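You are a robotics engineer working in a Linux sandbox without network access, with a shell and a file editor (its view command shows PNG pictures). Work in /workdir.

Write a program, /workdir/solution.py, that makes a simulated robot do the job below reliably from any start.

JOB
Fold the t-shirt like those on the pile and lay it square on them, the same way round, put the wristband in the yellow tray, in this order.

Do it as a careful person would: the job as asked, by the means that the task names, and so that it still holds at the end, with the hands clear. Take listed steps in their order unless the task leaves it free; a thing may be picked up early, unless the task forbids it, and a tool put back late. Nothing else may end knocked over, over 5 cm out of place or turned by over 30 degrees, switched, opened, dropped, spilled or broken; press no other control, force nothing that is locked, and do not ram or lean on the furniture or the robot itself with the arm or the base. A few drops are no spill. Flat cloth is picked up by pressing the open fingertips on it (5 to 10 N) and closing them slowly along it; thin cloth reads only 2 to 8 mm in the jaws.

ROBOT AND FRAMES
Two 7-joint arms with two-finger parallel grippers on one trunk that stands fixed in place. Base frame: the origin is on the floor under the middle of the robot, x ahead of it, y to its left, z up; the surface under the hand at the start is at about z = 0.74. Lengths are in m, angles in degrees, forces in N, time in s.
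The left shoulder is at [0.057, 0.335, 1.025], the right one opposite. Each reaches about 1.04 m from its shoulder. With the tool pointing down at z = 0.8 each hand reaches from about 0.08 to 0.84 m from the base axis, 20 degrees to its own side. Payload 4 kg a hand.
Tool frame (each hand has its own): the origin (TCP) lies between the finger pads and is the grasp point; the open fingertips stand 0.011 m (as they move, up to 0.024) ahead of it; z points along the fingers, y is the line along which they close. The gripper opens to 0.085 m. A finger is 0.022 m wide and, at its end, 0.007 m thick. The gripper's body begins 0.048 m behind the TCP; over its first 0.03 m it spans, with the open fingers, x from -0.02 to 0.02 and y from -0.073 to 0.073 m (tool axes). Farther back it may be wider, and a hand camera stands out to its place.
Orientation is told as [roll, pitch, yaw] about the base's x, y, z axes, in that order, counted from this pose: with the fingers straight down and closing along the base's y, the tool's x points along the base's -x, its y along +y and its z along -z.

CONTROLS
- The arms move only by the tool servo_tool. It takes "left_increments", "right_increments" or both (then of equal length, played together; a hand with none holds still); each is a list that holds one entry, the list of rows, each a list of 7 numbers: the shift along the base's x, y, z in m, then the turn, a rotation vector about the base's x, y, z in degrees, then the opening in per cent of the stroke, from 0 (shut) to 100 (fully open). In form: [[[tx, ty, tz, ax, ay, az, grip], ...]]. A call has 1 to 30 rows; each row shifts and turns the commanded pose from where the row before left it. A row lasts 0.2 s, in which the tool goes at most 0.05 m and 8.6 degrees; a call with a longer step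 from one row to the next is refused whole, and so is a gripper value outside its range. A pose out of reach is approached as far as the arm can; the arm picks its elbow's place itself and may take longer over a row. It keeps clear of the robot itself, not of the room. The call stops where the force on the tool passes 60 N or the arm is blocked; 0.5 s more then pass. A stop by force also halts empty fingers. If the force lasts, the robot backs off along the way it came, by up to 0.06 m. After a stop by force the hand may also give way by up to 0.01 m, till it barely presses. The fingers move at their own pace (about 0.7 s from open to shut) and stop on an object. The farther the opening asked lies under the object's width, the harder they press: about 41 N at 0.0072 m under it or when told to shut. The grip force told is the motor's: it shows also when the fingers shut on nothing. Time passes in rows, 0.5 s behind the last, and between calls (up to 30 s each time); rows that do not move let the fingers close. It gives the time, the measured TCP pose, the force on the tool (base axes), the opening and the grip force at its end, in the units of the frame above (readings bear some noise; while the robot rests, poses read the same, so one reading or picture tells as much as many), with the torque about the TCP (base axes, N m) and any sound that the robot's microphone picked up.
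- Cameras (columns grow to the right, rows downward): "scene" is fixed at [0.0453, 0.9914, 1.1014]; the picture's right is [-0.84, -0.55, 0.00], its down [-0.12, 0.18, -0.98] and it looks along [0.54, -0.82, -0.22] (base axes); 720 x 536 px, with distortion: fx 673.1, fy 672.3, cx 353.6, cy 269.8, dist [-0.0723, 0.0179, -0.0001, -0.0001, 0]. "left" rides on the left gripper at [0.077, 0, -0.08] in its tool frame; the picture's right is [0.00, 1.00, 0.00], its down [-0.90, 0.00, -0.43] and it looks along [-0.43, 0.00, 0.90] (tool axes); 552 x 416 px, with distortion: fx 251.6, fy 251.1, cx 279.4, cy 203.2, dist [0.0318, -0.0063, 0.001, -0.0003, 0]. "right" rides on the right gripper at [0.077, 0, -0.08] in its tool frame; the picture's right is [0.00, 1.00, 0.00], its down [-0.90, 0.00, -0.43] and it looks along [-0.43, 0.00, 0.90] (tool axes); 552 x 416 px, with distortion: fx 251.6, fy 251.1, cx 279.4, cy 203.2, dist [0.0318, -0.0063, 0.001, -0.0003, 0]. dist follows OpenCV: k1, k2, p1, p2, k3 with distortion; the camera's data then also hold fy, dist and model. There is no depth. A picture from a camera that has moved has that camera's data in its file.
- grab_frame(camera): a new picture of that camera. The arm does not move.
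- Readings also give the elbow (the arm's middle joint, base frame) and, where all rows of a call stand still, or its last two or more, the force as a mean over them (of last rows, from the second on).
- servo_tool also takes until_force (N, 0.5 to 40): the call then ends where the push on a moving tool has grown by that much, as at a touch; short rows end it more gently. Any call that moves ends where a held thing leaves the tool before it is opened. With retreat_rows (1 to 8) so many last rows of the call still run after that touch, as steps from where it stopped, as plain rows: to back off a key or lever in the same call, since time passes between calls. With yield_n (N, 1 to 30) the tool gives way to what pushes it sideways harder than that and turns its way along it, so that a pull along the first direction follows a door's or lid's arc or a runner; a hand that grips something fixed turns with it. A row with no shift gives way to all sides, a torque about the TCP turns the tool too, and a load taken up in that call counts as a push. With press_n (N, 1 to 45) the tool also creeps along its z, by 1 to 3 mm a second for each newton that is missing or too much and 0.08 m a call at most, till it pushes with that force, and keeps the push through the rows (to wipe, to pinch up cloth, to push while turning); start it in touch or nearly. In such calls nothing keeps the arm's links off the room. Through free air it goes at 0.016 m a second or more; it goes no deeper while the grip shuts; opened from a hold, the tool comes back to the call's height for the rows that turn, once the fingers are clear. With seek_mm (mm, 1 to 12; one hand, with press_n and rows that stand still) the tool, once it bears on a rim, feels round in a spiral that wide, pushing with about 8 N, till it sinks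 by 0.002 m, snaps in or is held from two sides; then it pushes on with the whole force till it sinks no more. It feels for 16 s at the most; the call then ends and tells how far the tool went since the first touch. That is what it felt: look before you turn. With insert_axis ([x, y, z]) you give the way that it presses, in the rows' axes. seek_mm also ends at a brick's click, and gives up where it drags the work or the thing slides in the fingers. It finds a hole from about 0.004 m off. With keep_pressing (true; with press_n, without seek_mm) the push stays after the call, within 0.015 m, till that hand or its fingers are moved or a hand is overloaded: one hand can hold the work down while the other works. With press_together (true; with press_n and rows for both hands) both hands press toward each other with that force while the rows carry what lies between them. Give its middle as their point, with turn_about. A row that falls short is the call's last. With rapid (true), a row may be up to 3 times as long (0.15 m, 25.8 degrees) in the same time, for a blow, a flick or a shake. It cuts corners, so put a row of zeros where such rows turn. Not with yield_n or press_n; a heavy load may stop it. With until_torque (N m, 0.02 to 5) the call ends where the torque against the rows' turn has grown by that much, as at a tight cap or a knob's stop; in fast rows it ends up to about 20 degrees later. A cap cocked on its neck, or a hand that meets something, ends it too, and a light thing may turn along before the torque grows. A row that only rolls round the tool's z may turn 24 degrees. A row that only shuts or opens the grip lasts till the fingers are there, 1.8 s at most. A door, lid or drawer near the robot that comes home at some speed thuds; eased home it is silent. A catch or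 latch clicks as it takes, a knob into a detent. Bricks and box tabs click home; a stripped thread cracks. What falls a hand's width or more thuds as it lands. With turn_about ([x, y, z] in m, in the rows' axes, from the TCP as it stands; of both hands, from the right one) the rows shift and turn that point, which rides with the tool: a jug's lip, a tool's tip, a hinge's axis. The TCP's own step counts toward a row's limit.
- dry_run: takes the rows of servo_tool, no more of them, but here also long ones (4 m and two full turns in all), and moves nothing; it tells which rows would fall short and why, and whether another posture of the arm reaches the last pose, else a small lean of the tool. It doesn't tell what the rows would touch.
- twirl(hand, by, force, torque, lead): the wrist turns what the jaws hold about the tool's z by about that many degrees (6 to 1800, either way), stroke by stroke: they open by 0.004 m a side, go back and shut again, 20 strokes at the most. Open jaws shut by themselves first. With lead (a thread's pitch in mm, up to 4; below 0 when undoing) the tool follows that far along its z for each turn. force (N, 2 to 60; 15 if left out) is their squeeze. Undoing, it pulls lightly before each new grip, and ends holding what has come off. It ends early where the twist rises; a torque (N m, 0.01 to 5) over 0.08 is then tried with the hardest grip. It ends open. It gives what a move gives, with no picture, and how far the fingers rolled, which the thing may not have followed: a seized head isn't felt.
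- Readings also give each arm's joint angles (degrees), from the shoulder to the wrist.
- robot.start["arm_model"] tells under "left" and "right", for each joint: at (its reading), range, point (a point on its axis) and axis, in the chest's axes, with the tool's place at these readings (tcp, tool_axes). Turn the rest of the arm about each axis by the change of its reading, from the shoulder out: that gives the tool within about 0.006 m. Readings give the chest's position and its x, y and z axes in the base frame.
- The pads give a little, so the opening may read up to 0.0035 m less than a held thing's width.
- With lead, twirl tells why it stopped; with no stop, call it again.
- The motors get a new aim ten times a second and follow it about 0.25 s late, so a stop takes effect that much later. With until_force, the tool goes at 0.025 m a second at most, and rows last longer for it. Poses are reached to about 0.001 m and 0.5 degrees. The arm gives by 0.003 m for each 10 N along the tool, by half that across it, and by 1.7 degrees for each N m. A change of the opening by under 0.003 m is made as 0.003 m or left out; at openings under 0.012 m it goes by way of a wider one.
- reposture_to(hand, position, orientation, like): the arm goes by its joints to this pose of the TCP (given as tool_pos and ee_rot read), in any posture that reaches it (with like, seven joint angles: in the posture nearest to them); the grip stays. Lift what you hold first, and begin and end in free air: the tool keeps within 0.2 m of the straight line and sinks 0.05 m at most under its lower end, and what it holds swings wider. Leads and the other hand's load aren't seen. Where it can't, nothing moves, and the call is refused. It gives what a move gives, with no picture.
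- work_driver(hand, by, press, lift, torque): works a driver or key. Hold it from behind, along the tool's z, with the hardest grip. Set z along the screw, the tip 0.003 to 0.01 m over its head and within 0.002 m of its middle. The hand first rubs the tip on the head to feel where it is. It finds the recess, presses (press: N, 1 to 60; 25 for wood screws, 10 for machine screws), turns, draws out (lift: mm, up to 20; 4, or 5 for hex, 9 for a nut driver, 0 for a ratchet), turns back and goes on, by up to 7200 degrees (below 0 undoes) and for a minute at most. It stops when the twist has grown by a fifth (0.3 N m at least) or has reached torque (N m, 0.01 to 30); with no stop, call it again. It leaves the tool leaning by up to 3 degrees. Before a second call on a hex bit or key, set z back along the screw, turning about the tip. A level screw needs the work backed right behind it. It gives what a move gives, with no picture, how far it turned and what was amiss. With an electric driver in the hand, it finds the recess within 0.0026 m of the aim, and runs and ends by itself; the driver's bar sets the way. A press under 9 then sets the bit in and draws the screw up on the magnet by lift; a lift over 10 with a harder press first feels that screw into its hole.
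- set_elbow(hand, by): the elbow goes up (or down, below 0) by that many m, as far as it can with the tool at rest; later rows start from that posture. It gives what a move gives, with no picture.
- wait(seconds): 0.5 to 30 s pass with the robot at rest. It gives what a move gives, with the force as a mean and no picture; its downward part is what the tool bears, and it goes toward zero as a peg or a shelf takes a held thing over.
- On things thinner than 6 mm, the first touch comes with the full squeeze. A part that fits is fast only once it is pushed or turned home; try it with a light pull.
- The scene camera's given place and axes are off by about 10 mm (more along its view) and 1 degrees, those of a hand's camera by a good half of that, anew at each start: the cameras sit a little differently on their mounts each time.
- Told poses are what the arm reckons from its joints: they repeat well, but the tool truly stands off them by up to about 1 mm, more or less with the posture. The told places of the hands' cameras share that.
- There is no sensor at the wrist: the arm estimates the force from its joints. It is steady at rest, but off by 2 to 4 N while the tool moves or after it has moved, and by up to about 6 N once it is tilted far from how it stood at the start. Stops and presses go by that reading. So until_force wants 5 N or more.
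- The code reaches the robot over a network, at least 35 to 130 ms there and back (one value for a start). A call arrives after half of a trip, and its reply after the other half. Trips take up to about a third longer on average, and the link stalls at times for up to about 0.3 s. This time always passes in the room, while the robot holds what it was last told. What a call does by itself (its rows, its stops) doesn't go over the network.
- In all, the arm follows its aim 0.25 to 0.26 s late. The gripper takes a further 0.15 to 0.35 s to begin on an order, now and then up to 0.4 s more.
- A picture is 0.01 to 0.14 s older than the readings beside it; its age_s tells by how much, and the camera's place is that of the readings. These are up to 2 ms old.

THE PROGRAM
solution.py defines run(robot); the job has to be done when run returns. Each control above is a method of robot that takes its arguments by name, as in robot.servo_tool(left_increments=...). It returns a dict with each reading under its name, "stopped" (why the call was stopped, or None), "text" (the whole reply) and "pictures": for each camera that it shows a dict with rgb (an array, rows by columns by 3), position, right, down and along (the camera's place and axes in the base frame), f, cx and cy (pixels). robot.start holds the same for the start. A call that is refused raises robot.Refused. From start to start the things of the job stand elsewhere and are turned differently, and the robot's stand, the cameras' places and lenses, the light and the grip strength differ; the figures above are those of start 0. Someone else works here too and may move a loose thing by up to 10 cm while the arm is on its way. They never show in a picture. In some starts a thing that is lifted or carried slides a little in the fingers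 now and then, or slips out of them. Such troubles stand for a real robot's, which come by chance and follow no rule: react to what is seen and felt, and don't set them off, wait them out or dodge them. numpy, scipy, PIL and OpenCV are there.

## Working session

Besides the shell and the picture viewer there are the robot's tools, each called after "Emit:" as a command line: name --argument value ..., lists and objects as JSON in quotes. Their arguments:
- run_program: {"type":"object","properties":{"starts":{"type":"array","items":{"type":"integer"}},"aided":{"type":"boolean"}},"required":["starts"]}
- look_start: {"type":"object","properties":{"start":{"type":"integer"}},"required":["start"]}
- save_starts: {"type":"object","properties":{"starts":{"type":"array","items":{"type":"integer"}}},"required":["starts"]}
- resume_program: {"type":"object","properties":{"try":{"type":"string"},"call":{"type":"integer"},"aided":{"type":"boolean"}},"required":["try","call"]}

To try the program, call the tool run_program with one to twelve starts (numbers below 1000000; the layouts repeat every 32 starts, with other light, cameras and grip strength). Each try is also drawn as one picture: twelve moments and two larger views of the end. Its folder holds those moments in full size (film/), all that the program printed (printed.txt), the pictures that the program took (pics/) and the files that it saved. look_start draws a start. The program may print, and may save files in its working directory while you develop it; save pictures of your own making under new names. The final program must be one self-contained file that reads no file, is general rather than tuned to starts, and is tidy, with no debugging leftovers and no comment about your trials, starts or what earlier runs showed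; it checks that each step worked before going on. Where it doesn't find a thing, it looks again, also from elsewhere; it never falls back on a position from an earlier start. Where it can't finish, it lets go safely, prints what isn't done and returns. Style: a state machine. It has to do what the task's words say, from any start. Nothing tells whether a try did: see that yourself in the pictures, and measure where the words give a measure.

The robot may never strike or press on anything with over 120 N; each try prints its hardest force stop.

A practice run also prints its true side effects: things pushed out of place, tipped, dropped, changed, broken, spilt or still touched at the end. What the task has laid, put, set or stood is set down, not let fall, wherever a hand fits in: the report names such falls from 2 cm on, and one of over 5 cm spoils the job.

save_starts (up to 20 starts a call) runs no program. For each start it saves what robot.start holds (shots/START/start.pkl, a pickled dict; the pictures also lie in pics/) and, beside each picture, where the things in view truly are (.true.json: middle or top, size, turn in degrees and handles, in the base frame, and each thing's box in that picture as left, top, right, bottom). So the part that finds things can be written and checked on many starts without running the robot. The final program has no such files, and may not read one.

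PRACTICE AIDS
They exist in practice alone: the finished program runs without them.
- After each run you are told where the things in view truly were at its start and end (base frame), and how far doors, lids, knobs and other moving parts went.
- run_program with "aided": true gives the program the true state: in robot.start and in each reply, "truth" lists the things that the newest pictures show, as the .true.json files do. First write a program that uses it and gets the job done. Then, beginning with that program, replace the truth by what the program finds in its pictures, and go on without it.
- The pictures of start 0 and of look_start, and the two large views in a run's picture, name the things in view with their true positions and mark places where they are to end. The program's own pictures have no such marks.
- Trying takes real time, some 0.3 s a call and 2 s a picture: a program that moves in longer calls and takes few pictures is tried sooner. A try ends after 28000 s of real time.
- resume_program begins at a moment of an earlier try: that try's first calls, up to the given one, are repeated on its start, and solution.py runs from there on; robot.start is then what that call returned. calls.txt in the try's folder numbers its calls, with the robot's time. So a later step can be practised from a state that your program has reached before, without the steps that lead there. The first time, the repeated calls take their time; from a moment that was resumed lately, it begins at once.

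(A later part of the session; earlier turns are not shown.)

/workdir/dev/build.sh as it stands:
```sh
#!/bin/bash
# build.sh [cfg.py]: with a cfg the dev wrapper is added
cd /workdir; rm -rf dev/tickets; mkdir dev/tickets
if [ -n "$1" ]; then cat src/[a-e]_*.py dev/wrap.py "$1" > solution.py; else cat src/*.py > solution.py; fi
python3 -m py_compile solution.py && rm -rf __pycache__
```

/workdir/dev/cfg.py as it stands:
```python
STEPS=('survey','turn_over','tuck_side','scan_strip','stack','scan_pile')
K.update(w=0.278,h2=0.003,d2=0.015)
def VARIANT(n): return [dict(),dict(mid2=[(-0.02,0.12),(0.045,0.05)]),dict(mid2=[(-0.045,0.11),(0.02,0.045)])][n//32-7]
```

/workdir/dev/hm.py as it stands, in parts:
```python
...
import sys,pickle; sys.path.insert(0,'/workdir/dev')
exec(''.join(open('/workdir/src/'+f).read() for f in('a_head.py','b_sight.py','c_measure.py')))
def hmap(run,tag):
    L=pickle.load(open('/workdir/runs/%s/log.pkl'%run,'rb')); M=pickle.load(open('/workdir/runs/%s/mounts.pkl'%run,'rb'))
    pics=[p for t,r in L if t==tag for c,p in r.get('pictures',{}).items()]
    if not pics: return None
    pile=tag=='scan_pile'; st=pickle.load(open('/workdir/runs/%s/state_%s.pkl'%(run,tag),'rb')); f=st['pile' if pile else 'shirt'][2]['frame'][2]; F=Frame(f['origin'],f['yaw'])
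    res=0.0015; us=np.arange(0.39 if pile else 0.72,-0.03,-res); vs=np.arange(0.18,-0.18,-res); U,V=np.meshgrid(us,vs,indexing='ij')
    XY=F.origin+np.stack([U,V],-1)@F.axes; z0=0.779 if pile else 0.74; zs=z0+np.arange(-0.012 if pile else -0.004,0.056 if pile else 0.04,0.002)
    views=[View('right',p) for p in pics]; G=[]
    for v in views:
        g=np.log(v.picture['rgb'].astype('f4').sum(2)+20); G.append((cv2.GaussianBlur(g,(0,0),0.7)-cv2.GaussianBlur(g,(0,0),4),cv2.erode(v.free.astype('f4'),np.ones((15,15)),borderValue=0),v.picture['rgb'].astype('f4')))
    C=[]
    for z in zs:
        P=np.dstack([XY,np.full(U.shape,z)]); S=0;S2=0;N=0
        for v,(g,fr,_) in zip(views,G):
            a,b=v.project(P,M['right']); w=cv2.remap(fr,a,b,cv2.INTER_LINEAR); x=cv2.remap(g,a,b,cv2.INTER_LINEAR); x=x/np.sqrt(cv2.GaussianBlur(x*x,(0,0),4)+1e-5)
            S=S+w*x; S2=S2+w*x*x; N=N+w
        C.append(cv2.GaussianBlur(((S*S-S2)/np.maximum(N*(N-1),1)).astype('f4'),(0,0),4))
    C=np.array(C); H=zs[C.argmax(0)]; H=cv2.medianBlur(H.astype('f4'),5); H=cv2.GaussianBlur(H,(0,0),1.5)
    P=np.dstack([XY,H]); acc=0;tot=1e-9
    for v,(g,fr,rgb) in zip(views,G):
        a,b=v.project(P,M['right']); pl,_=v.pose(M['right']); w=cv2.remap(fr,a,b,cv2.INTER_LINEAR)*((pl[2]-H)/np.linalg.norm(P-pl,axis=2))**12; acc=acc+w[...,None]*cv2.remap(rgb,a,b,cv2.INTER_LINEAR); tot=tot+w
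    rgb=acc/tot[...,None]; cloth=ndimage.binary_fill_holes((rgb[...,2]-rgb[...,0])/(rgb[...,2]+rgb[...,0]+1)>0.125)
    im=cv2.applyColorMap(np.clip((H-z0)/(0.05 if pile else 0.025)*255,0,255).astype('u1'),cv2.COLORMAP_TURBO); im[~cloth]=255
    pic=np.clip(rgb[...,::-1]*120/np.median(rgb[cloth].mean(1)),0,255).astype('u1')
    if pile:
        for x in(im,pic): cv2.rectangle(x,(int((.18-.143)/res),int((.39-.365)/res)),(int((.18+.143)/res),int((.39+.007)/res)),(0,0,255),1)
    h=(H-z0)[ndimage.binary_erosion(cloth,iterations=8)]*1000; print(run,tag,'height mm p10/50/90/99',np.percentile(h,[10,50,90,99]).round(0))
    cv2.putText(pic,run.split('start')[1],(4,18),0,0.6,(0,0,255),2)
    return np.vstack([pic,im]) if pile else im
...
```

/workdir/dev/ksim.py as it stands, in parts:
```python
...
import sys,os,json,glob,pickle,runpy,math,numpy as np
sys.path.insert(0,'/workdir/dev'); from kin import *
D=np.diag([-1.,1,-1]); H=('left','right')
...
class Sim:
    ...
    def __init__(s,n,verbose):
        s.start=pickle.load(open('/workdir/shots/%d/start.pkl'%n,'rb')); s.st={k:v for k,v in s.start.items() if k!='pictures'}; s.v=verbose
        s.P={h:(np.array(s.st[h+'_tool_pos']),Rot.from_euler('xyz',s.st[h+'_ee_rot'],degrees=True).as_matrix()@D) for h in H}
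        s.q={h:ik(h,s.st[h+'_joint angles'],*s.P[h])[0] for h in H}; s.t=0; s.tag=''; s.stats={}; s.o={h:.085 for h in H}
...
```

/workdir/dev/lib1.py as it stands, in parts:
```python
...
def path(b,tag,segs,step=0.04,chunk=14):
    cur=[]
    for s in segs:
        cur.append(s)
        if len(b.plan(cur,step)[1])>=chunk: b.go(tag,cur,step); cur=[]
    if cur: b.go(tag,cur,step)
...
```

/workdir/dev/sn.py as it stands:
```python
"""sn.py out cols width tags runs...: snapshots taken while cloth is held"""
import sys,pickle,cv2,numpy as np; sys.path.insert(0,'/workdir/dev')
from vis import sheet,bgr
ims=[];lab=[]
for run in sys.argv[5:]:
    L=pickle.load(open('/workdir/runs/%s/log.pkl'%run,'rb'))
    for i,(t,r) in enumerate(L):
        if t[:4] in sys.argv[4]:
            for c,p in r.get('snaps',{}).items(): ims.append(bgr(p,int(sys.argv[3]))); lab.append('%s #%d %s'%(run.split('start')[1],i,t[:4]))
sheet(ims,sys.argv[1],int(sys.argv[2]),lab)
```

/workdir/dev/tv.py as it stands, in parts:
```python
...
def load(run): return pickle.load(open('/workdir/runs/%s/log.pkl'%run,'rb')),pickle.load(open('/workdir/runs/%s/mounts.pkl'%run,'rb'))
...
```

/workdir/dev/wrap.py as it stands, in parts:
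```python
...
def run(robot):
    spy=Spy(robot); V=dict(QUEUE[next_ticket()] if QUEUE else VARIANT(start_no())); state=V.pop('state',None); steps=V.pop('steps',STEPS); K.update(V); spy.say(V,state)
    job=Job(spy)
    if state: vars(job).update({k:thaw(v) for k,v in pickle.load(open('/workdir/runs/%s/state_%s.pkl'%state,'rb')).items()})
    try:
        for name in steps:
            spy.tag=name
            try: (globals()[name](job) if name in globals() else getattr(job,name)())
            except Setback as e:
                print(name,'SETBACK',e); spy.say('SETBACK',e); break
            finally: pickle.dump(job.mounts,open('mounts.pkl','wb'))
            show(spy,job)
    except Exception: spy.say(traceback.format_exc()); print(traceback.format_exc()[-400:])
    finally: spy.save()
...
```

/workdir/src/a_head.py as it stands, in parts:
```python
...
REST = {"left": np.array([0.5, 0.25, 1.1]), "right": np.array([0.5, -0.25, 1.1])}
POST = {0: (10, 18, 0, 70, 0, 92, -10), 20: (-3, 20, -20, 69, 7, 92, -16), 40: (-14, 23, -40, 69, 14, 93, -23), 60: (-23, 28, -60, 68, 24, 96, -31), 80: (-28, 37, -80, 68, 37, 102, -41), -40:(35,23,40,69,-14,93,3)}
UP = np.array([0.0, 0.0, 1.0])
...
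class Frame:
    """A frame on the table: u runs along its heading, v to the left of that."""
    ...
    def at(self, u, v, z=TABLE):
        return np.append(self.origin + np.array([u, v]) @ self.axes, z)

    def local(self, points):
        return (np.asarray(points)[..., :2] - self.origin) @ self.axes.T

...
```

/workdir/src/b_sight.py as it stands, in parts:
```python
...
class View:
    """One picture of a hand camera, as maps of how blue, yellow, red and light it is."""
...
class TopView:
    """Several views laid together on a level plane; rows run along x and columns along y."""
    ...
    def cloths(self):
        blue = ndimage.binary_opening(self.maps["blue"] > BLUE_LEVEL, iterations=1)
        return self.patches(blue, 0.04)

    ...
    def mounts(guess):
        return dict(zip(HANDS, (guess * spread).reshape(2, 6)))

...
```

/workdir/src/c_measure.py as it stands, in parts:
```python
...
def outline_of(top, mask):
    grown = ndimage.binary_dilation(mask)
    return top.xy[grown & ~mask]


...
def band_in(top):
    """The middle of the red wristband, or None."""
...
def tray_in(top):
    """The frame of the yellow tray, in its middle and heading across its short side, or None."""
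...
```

```bash
cd /workdir; R="020_start226 020_start249 020_start230 020_start236 020_start258 020_start281 020_start262 020_start268 020_start290 020_start313 020_start294 020_start300"; python3 dev/hm.py view/a.png scan_strip $R >/dev/null; python3 - <<'E'
import cv2
im=cv2.imread('view/a.png'); cv2.imwrite('view/a.png',cv2.resize(im,None,fx=.65,fy=.65,interpolation=cv2.INTER_AREA))
E
python3 dev/hm.py view/b.png scan_pile $R;  python3 - <<'E'
import cv2,numpy as np
im=cv2.imread('view/b.png'); w=im.shape[1]//11; im=np.pad(im,((0,0),(0,w),(0,0))); cv2.imwrite('view/b.png',np.vstack([im[:,:6*w],im[:,6*w:12*w]]))
E
tail -8 runs/020_start262/trace.txt
```

```text
020_start226 scan_pile height mm p10/50/90/99 [14. 26. 35. 40.]
020_start249 scan_pile height mm p10/50/90/99 [20. 24. 34. 36.]
020_start230 scan_pile height mm p10/50/90/99 [16. 28. 38. 46.]
020_start236 scan_pile height mm p10/50/90/99 [15. 22. 30. 36.]
020_start258 scan_pile height mm p10/50/90/99 [14. 24. 31. 36.]
020_start281 scan_pile height mm p10/50/90/99 [18. 25. 32. 40.]
020_start268 scan_pile height mm p10/50/90/99 [17. 26. 34. 40.]
020_start290 scan_pile height mm p10/50/90/99 [18. 24. 28. 33.]
020_start313 scan_pile height mm p10/50/90/99 [18. 25. 33. 38.]
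020_start294 scan_pile height mm p10/50/90/99 [15. 26. 33. 38.]
020_start300 scan_pile height mm p10/50/90/99 [13. 21. 30. 38.]
     r [0.6695, -0.4898, 1.1584] F [1.0, 4.2, -0.3] o 0.0068 [-11  35   7  40  -2  89 -72]
#90/104 stack n=11 t=168.7 wall=1181  
     l [0.6732, -0.3849, 1.1493] F [1.4, -2.8, -6.3] o 0.0068 [ 39  57 -31  38  37  20  18]
     r [0.6814, -0.5676, 1.1582] F [1.8, 5.6, -0.9] o 0.0068 [-18  38   7  36  -4  87 -65]
#91/106 stack n=11 t=172.0 wall=1222  
     l [0.6839, -0.4664, 1.1293] F [2.3, -5.3, -5.3] o 0.0068 [ 58  71  28  32   4 -18  -1]
     r [0.6938, -0.6447, 1.1569] F [1.0, 5.5, -0.6] o 0.0068 [-25  42   6  30  -6  84 -58]
SETBACK a move ended early: out of reach
```

View /workdir/view/a.png

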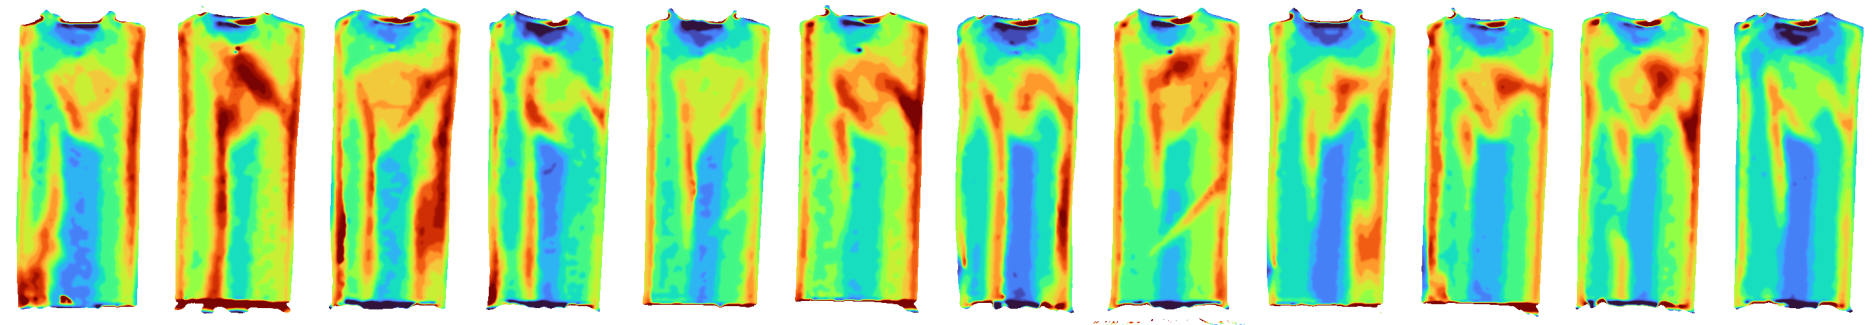

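View /workdir/view/b.png

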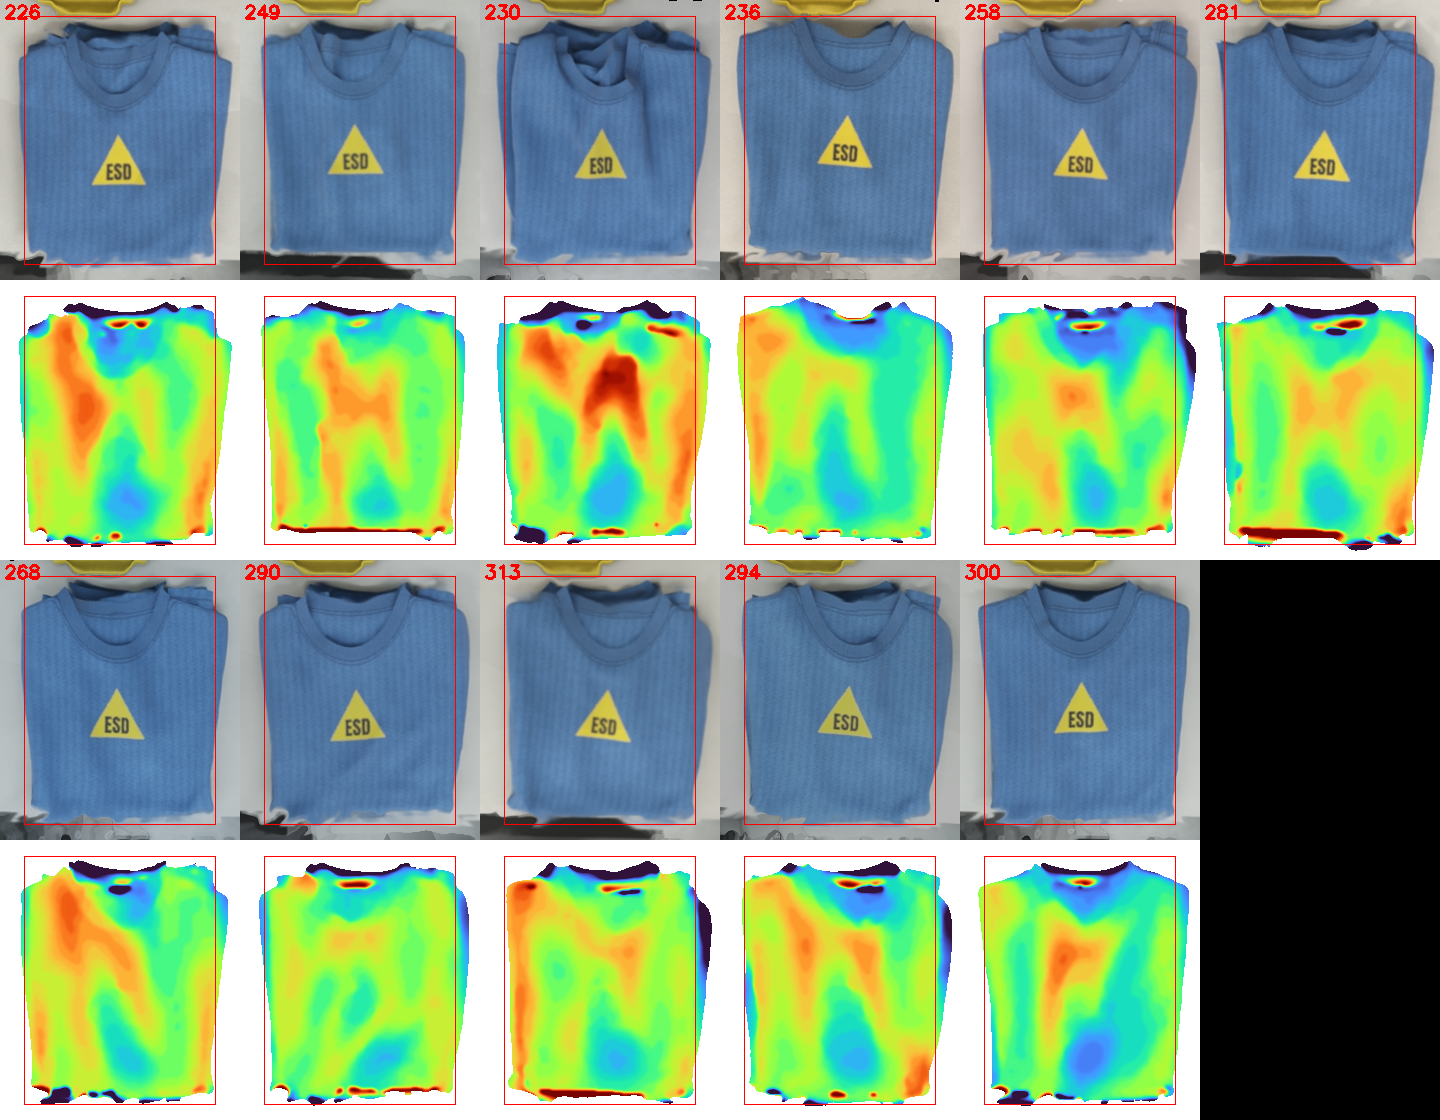

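```bash
cd /workdir; cat > dev/tab.py <<'E'
"""tab.py runs...: widths of strip and of the stacked shirt (at shirt height)"""
import sys,pickle; sys.path.insert(0,'/workdir/dev')
exec(''.join(open('/workdir/src/'+f).read() for f in('a_head.py','b_sight.py','c_measure.py')))
def st(run,tag): return pickle.load(open('/workdir/runs/%s/state_%s.pkl'%(run,tag),'rb'))
def fr(o): f=o['frame'][2]; return Frame(f['origin'],f['yaw'])
def ext(P,u,d=0.012):
    c=P[np.abs(P[:,0]-u)<d,1]; return c.max(),c.min()
for run in sys.argv[1:]:
    try: S=st(run,'stack')
    except Exception: continue
    L=pickle.load(open('/workdir/runs/%s/log.pkl'%run,'rb')); M=S['mounts']
    t=st(run,'turn_over')['shirt'][2]; T=fr(t).local(t['outline'])
    s=S['shirt'][2]; P=fr(s).local(s['outline']); F=fr(S['pile'][2])
    pic=[p for g,r in L if g=='stack' for c,p in r.get('pictures',{}).items()][-1]
    top=TopView([View('right',pic)],M,0.794); m=[m for m in top.cloths() if np.linalg.norm(top.xy[m].mean(0)-F.at(.18,0)[:2])<.15][0]; Q=F.local(outline_of(top,m))
    o=[r for g,r in L if g=='stack' and 'snaps' in r][-1]
    print('%-12s turnR %s | strip L %s R %s W %s | pile L %s R %s W %s | o %.1f %.1f'%(run,*[' '.join('%3.0f'%(1000*x) for x in v) for v in([-ext(T,u)[1] for u in(.05,.35,.62)],[ext(P,u)[0] for u in(.05,.35,.62)],[-ext(P,u)[1] for u in(.05,.35,.62)],[np.subtract(*ext(P,u)) for u in(.05,.35,.62)],[ext(Q,u)[0] for u in(.04,.16,.29)],[-ext(Q,u)[1] for u in(.04,.16,.29)],[np.subtract(*ext(Q,u)) for u in(.04,.16,.29)])],1000*o['left_opening'],1000*o['right_opening']))
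E
python3 dev/tab.py $(ls runs | grep -E '^0(16|17|18|20)_'); sed -i 's/ -40:(35,23,40,69,-14,93,3)}/ -40:(35,23,40,69,-14,93,3), -60:(44,28,60,68,-24,96,11), -80:(49,37,80,68,-37,102,21)}/' src/a_head.py; dev/build.sh dev/cfg.py; for p in 20 0 -40 -80 60; do echo P3l=$p; python3 dev/ksim.py P3l=$p 6 30 21 12 2| sed 's/.*| stac/stac/' | cut -c1-40; done
```

```text
016_start0   turnR 128 130 134 | strip L 134 130 133 R 132 136 132 W 266 266 265 | pile L 131 137 147 R 131 135 144 W 262 272 290 | o 7.0 6.7
016_start12  turnR 126 129 133 | strip L 137 131 129 R 133 134 133 W 270 265 262 | pile L 130 142 161 R 132 132 140 W 262 274 300 | o 7.6 7.6
016_start13  turnR 125 127 132 | strip L 126 132 161 R 131 121 115 W 257 253 275 | pile L 133 144 161 R 132 134 143 W 265 278 303 | o 6.3 6.6
016_start25  turnR 133 126 124 | strip L 141 132 136 R 138 135 126 W 279 267 262 | pile L 132 133 138 R 131 131 142 W 263 264 280 | o 8.0 7.1
016_start30  turnR 130 126 117 | strip L 135 130 128 R 135 134 122 W 270 264 250 | pile L 130 138 148 R 131 131 138 W 260 268 286 | o 7.6 7.1
016_start4   turnR 144 130 132 | strip L 146 134 129 R 141 137 137 W 287 270 266 | pile L 132 144 153 R 131 130 138 W 263 274 291 | o 6.6 6.6
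017_start0   turnR 116 131 139 | strip L 136 129 133 R 129 136 145 W 264 264 278 | pile L 131 143 145 R 131 135 137 W 262 278 282 | o 6.7 6.7
017_start12  turnR 139 136 147 | strip L 148 140 140 R 142 142 148 W 290 282 288 | pile L 142 149 159 R 140 145 153 W 282 294 312 | o 7.2 7.9
017_start13  turnR 139 137 136 | strip L 143 135 134 R 139 141 144 W 282 276 278 | pile L 138 156 170 R 140 142 154 W 278 299 325 | o 6.3 7.3
017_start30  turnR 128 128 135 | strip L 140 132 139 R 136 142 147 W 276 274 286 | pile L 134 150 160 R 144 142 144 W 278 292 304 | o 6.3 7.6
017_start4   turnR 143 138 148 | strip L 143 134 136 R 143 140 148 W 286 274 284 | pile L 138 150 163 R 138 150 160 W 276 301 323 | o 6.6 5.6
018_start0   turnR 123 121 119 | strip L 133 131 131 R 133 130 124 W 266 261 255 | pile L 131 135 147 R 135 139 150 W 266 274 296 | o 5.6 6.3
018_start3   turnR 142 149 153 | strip L 151 136 130 R 140 158 179 W 291 294 308 | pile L 142 134 137 R 153 159 155 W 294 292 292 | o 7.0 6.3
018_start30  turnR 137 128 132 | strip L 139 131 129 R 137 138 140 W 276 269 269 | pile L 129 137 150 R 137 139 150 W 266 276 300 | o 6.7 7.6
020_start226 turnR 133 141 156 | strip L 140 138 137 R 140 145 159 W 280 283 296 | pile L 141 149 153 R 143 159 170 W 284 308 322 | o 6.5 6.8
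020_start230 turnR 134 142 157 | strip L 134 137 130 R 132 143 164 W 266 280 294 | pile L 134 148 154 R 140 161 168 W 274 309 321 | o 6.3 6.3
020_start236 turnR 125 133 152 | strip L 133 134 130 R 129 144 158 W 262 278 288 | pile L 138 147 160 R 145 159 168 W 282 306 328 | o 7.6 7.6
020_start249 turnR 133 145 158 | strip L 140 134 133 R 134 146 163 W 274 280 296 | pile L 134 141 150 R 144 155 158 W 278 296 308 | o 6.3 6.3
020_start258 turnR 129 138 153 | strip L 138 131 130 R 130 147 158 W 268 278 288 | pile L 134 140 147 R 143 163 167 W 276 302 314 | o 6.8 6.8
020_start268 turnR 131 139 156 | strip L 138 133 132 R 132 147 163 W 270 280 294 | pile L 134 146 149 R 142 154 161 W 276 300 310 | o 7.1 8.4
020_start281 turnR 143 145 160 | strip L 147 139 134 R 139 151 164 W 286 290 298 | pile L 138 144 151 R 145 163 167 W 282 306 318 | o 8.0 7.3
020_start290 turnR 132 139 152 | strip L 135 134 130 R 135 147 160 W 270 280 290 | pile L 134 142 151 R 144 160 158 W 278 302 310 | o 6.1 7.7
020_start294 turnR 138 143 160 | strip L 139 133 133 R 135 147 167 W 274 280 300 | pile L 138 143 150 R 144 160 160 W 281 303 310 | o 5.3 6.4
020_start300 turnR 127 135 154 | strip L 140 135 136 R 133 145 159 W 274 281 294 | pile L 131 140 156 R 145 155 162 W 276 294 318 | o 6.3 7.6
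020_start313 turnR 141 146 160 | strip L 140 135 129 R 136 151 167 W 276 286 296 | pile L 140 139 147 R 145 157 153 W 284 296 300 | o 6.7 6.7
P3l=20
stac 0.02 c-w lim 8r6 j6 -9 | scan 0.56 
stac 0.02 c-w lim 7l6 j6 6 | scan 0.53 u
stac 0.02 c-w lim 7l6 j6 11 | scan 0.53 
stac 0.02 c-w lim 7l6 j6 10 | scan 0.40 
stac 0.02 c-w lim 9l6 j6 24 | scan 0.51 
P3l=0
stac 0.02 c-w lim 8r6 j6 -8 | scan 0.56 
stac 0.02 c-w lim 9l6 j6 4 | scan 0.53 u
stac 0.02 c-w lim 9l6 j6 9 | scan 0.52 u
stac 0.02 c-w lim 8r4 j6 8 | scan 0.40 w
stac 0.02 c-w lim 11l6 j6 22 | scan 0.50
P3l=-40
stac 0.02 c-w lim 8r6 j6 -8 | scan 0.56 
stac 0.02 c-w lim 9l6 j6 5 | scan 0.53 u
stac 0.02 c-w lim 10l6 j6 9 | scan 0.52 
stac 0.02 c-w lim 8r4 j6 10 | scan 0.40 
stac 0.02 c-w lim 11l6 j6 22 | scan 0.50
P3l=-80
stac 0.02 c-w lim 8r6 j6 7 | scan 0.56 u
stac 0.02 c-w lim 5l6 j6 11 | scan 0.53 
stac 0.02 c-w lim 6l6 j6 16 | scan 0.52 
stac 0.02 c-w lim 5l6 j6 25 | scan 0.40 
stac 0.02 c-w lim 7l6 j6 29 | scan 0.50 
P3l=60
stac 0.02 c-w lim 8r6 j6 8 | scan 0.56 u
stac 0.02 c-w lim 3l6 j6 12 | scan 0.53 
stac 0.02 c-w lim 3l6 j6 17 | scan 0.52 
stac 0.02 c-w lim 3l6 j6 24 | scan 0.40 
stac 0.02 c-w lim 3l6 j6 30 | scan 0.50 
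```

```bash
cd /workdir
python3 dev/sn.py view/b.png 5 380 stac 020_start230 020_start294; python3 - <<'E'
import pickle,numpy as np,glob
for r in sorted(glob.glob('/workdir/runs/020*')):
    S=pickle.load(open(r+'/state_survey.pkl','rb')); p=S['pile'][2]; f=S['flat'][2]
    print(r[-8:], '%.3f %.3f'%(p['width'],p['length']), '%.3f'%f['width'], np.round(f['sleeve_tip'],3),end=' | ')
E
```

```text
start226 0.275 0.357 0.498 [0.547 0.378] | start230 0.276 0.359 0.500 [0.53  0.381] | start236 0.275 0.356 0.498 [0.527 0.378] | start249 0.276 0.358 0.498 [0.533 0.378] | start258 0.275 0.356 0.499 [0.547 0.377] | start262 0.275 0.356 0.499 [0.524 0.376] | start268 0.277 0.359 0.498 [0.529 0.381] | start281 0.277 0.360 0.498 [0.533 0.379] | start290 0.275 0.356 0.499 [0.545 0.377] | start294 0.276 0.357 0.500 [0.527 0.381] | start300 0.275 0.356 0.498 [0.526 0.378] | start313 0.275 0.356 0.498 [0.528 0.377] | 
```

View /workdir/view/b.png

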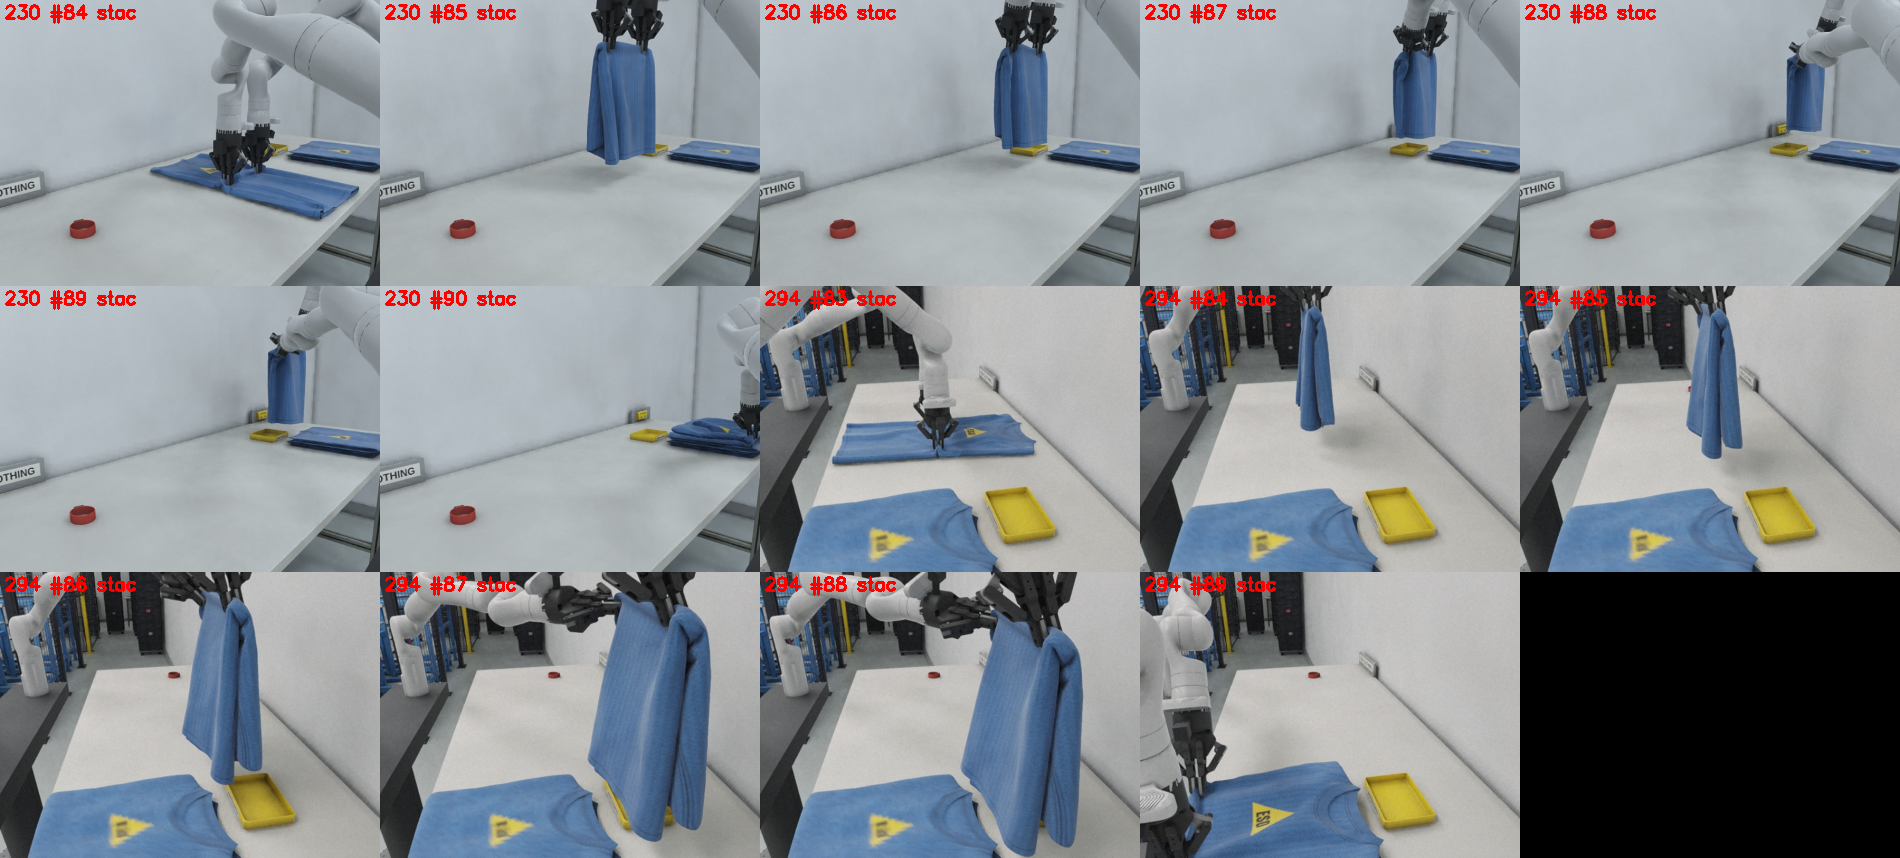

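```bash
cd /workdir; python3 - <<'E'
import sys,pickle; sys.path.insert(0,'/workdir/dev')
exec(''.join(open('/workdir/src/'+f).read() for f in('a_head.py','b_sight.py','c_measure.py')))
ims=[]
for run in('017_start0','017_start13','017_start30','017_start12'):
    L=pickle.load(open('runs/%s/log.pkl'%run,'rb')); M=pickle.load(open('runs/%s/mounts.pkl'%run,'rb'))
    P=[(c,p) for t,r in L if t=='band_steps' for c,p in r.get('pictures',{}).items()]
    col=[]
    for c,p in P[-2:]:
        top=TopView([View(c,p,False)],M,0.752); y=top.maps['yellow']>0.25
        pts=top.xy[ndimage.binary_opening(y,iterations=1)]; r=cv2.minAreaRect(pts.astype('f4')); t=tray_in(top)
        print(run,np.round(r[0],3),np.round(r[1],3),round(r[2]),None if t is None else t.origin.round(3),band_in(top))
        col.append(cv2.resize(p['rgb'][...,::-1],None,fx=.7,fy=.7))
    ims.append(np.vstack(col))
cv2.imwrite('view/a.png',np.hstack(ims))
E
grep -A1 band_steps runs/017_start0/trace.txt | tail -42 | cut -c1-130
```

```text
017_start0 [ 0.689 -0.461] [0.162 0.118] 90 None [ 0.67302603 -0.46060795]
017_start0 [ 0.692 -0.46 ] [0.156 0.112] 90 [ 0.692 -0.46 ] [ 0.69826311 -0.46068406]
017_start13 [ 0.738 -0.459] [0.162 0.12 ] 90 None [ 0.72099996 -0.46200001]
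017_start13 [ 0.742 -0.458] [0.116 0.156] 0 [ 0.742 -0.458] [ 0.74808562 -0.46167856]
017_start30 [ 0.689 -0.51 ] [0.16  0.118] 90 None [ 0.67188787 -0.51517749]
017_start30 [ 0.693 -0.511] [0.114 0.154] 0 [ 0.693 -0.511] [ 0.69700003 -0.51300001]
017_start12 [ 0.688 -0.309] [0.162 0.12 ] 90 None [ 0.671 -0.303]
017_start12 [ 0.539 -0.309] [0.418 0.154] 0 [ 0.691 -0.309] [ 0.6964156  -0.30688328]
     l [0.666, 0.4575, 0.7673] F [0.3, 0.9, 4.5] o 0.0451 [-16  55  -8  73   9  48  -6]
#128/140 band_steps n=1 t=207.7 wall=1036  
     l [0.665, 0.4581, 0.7797] F [0.3, 1.4, -0.1] o 0.0451 [-17  54  -9  73   9  49  -6]
#129/141 band_steps n=16 t=211.5 wall=1044  
     l [0.5584, 0.0024, 0.7803] F [1.2, 0.8, 1.2] o 0.0451 [ 25  53 -16  78  18  47 -12]
#130/142 band_steps n=4 t=213.1 wall=1048 stopped in row 4 (left hand): the force on the tool changed by as much as was asked; the
     l [0.5579, 0.0022, 0.7671] F [0.2, 0.8, 3.4] o 0.0451 [ 25  54 -16  78  18  45 -13]
#131/143 band_steps n=8 t=216.8 wall=1053  
     l [0.5576, 0.0019, 0.9062] F [-0.6, -1.4, 1.4] o 0.071 [ 24  43 -18  71  14  63  -9]
#132/144 band_steps n=8 t=219.7 wall=1057  
     l [0.4998, 0.2492, 1.1239] F [0.3, -1.5, 1.5] o 0.0 [  4  19 -10  70   3  92 -13]
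#133/145 band_steps n=1 t=221.2 wall=1060  
     l [0.4993, 0.2494, 1.1246] F [-0.5, -0.7, 2.2] o 0.0 [  3  19 -10  69   3  92 -13]
#134/146 band_steps n=8 t=224.1 wall=1064  
     r [0.5497, -0.0081, 0.9047] F [2.1, 1.5, -2.0] o 0.0851 [ 20  43 -25  73  20  62 -13]
#136/148 band_steps n=2 t=225.3 wall=1066  
     r [0.5579, -0.0062, 0.8161] F [2.3, 0.0, 0.7] o 0.0851 [ 21  50 -23  78  23  52 -16]
#138/150 band_steps n=1 t=227.0 wall=1070  
     r [0.5595, -0.0048, 0.7899] F [0.4, -0.8, -0.1] o 0.0851 [ 21  53 -22  78  24  49 -16]
#139/151 band_steps n=5 t=228.5 wall=1072  
     r [0.5585, -0.0042, 0.7641] F [2.0, 1.4, 0.7] o 0.0851 [ 22  55 -21  79  25  46 -17]
#140/152 band_steps n=6 t=232.1 wall=1079  
     r [0.5586, -0.0044, 0.7641] F [2.2, 0.2, -0.7] o 0.0448 [ 22  55 -21  79  25  46 -17]
#141/153 band_steps n=1 t=233.3 wall=1081  
     r [0.5588, -0.0045, 0.7796] F [1.4, -0.4, -1.3] o 0.044 [ 22  53 -22  79  24  47 -17]
#142/154 band_steps n=1 t=234.2 wall=1083  
     r [0.5589, -0.0043, 0.8025] F [0.9, -0.1, -0.3] o 0.0437 [ 21  51 -22  78  23  50 -16]
#143/155 band_steps n=10 t=236.8 wall=1089  
     r [0.6956, -0.2612, 0.8018] F [1.3, -1.0, 0.2] o 0.0437 [ -2  56 -18  66  18  56 -10]
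#144/156 band_steps n=7 t=238.7 wall=1094  
     r [0.6954, -0.4596, 0.8016] F [1.3, -0.2, -0.4] o 0.0437 [-20  57 -18  63  17  57   2]
#146/158 band_steps n=8 t=241.0 wall=1099  
     r [0.6957, -0.46, 0.7685] F [0.8, 1.6, -1.0] o 0.0437 [-20  60 -18  64  18  54   1]
#147/159 band_steps n=8 t=244.2 wall=1105  
     r [0.6957, -0.4599, 0.9072] F [2.1, 1.2, -1.2] o 0.071 [-20  51 -19  56  15  71   4]
#149/161 band_steps n=9 t=247.5 wall=1111  
     l [0.4997, 0.2493, 1.1245] F [1.2, -1.0, 3.2] o 0.0 [  3  19 -10  69   3  92 -13]
--
#150/162 band_steps n=1 t=249.0 wall=1114  
     l [0.4997, 0.2493, 1.1244] F [1.2, -1.0, 3.3] o 0.0 [  3  19 -10  69   3  92 -13]
--
== band_steps call 162
```

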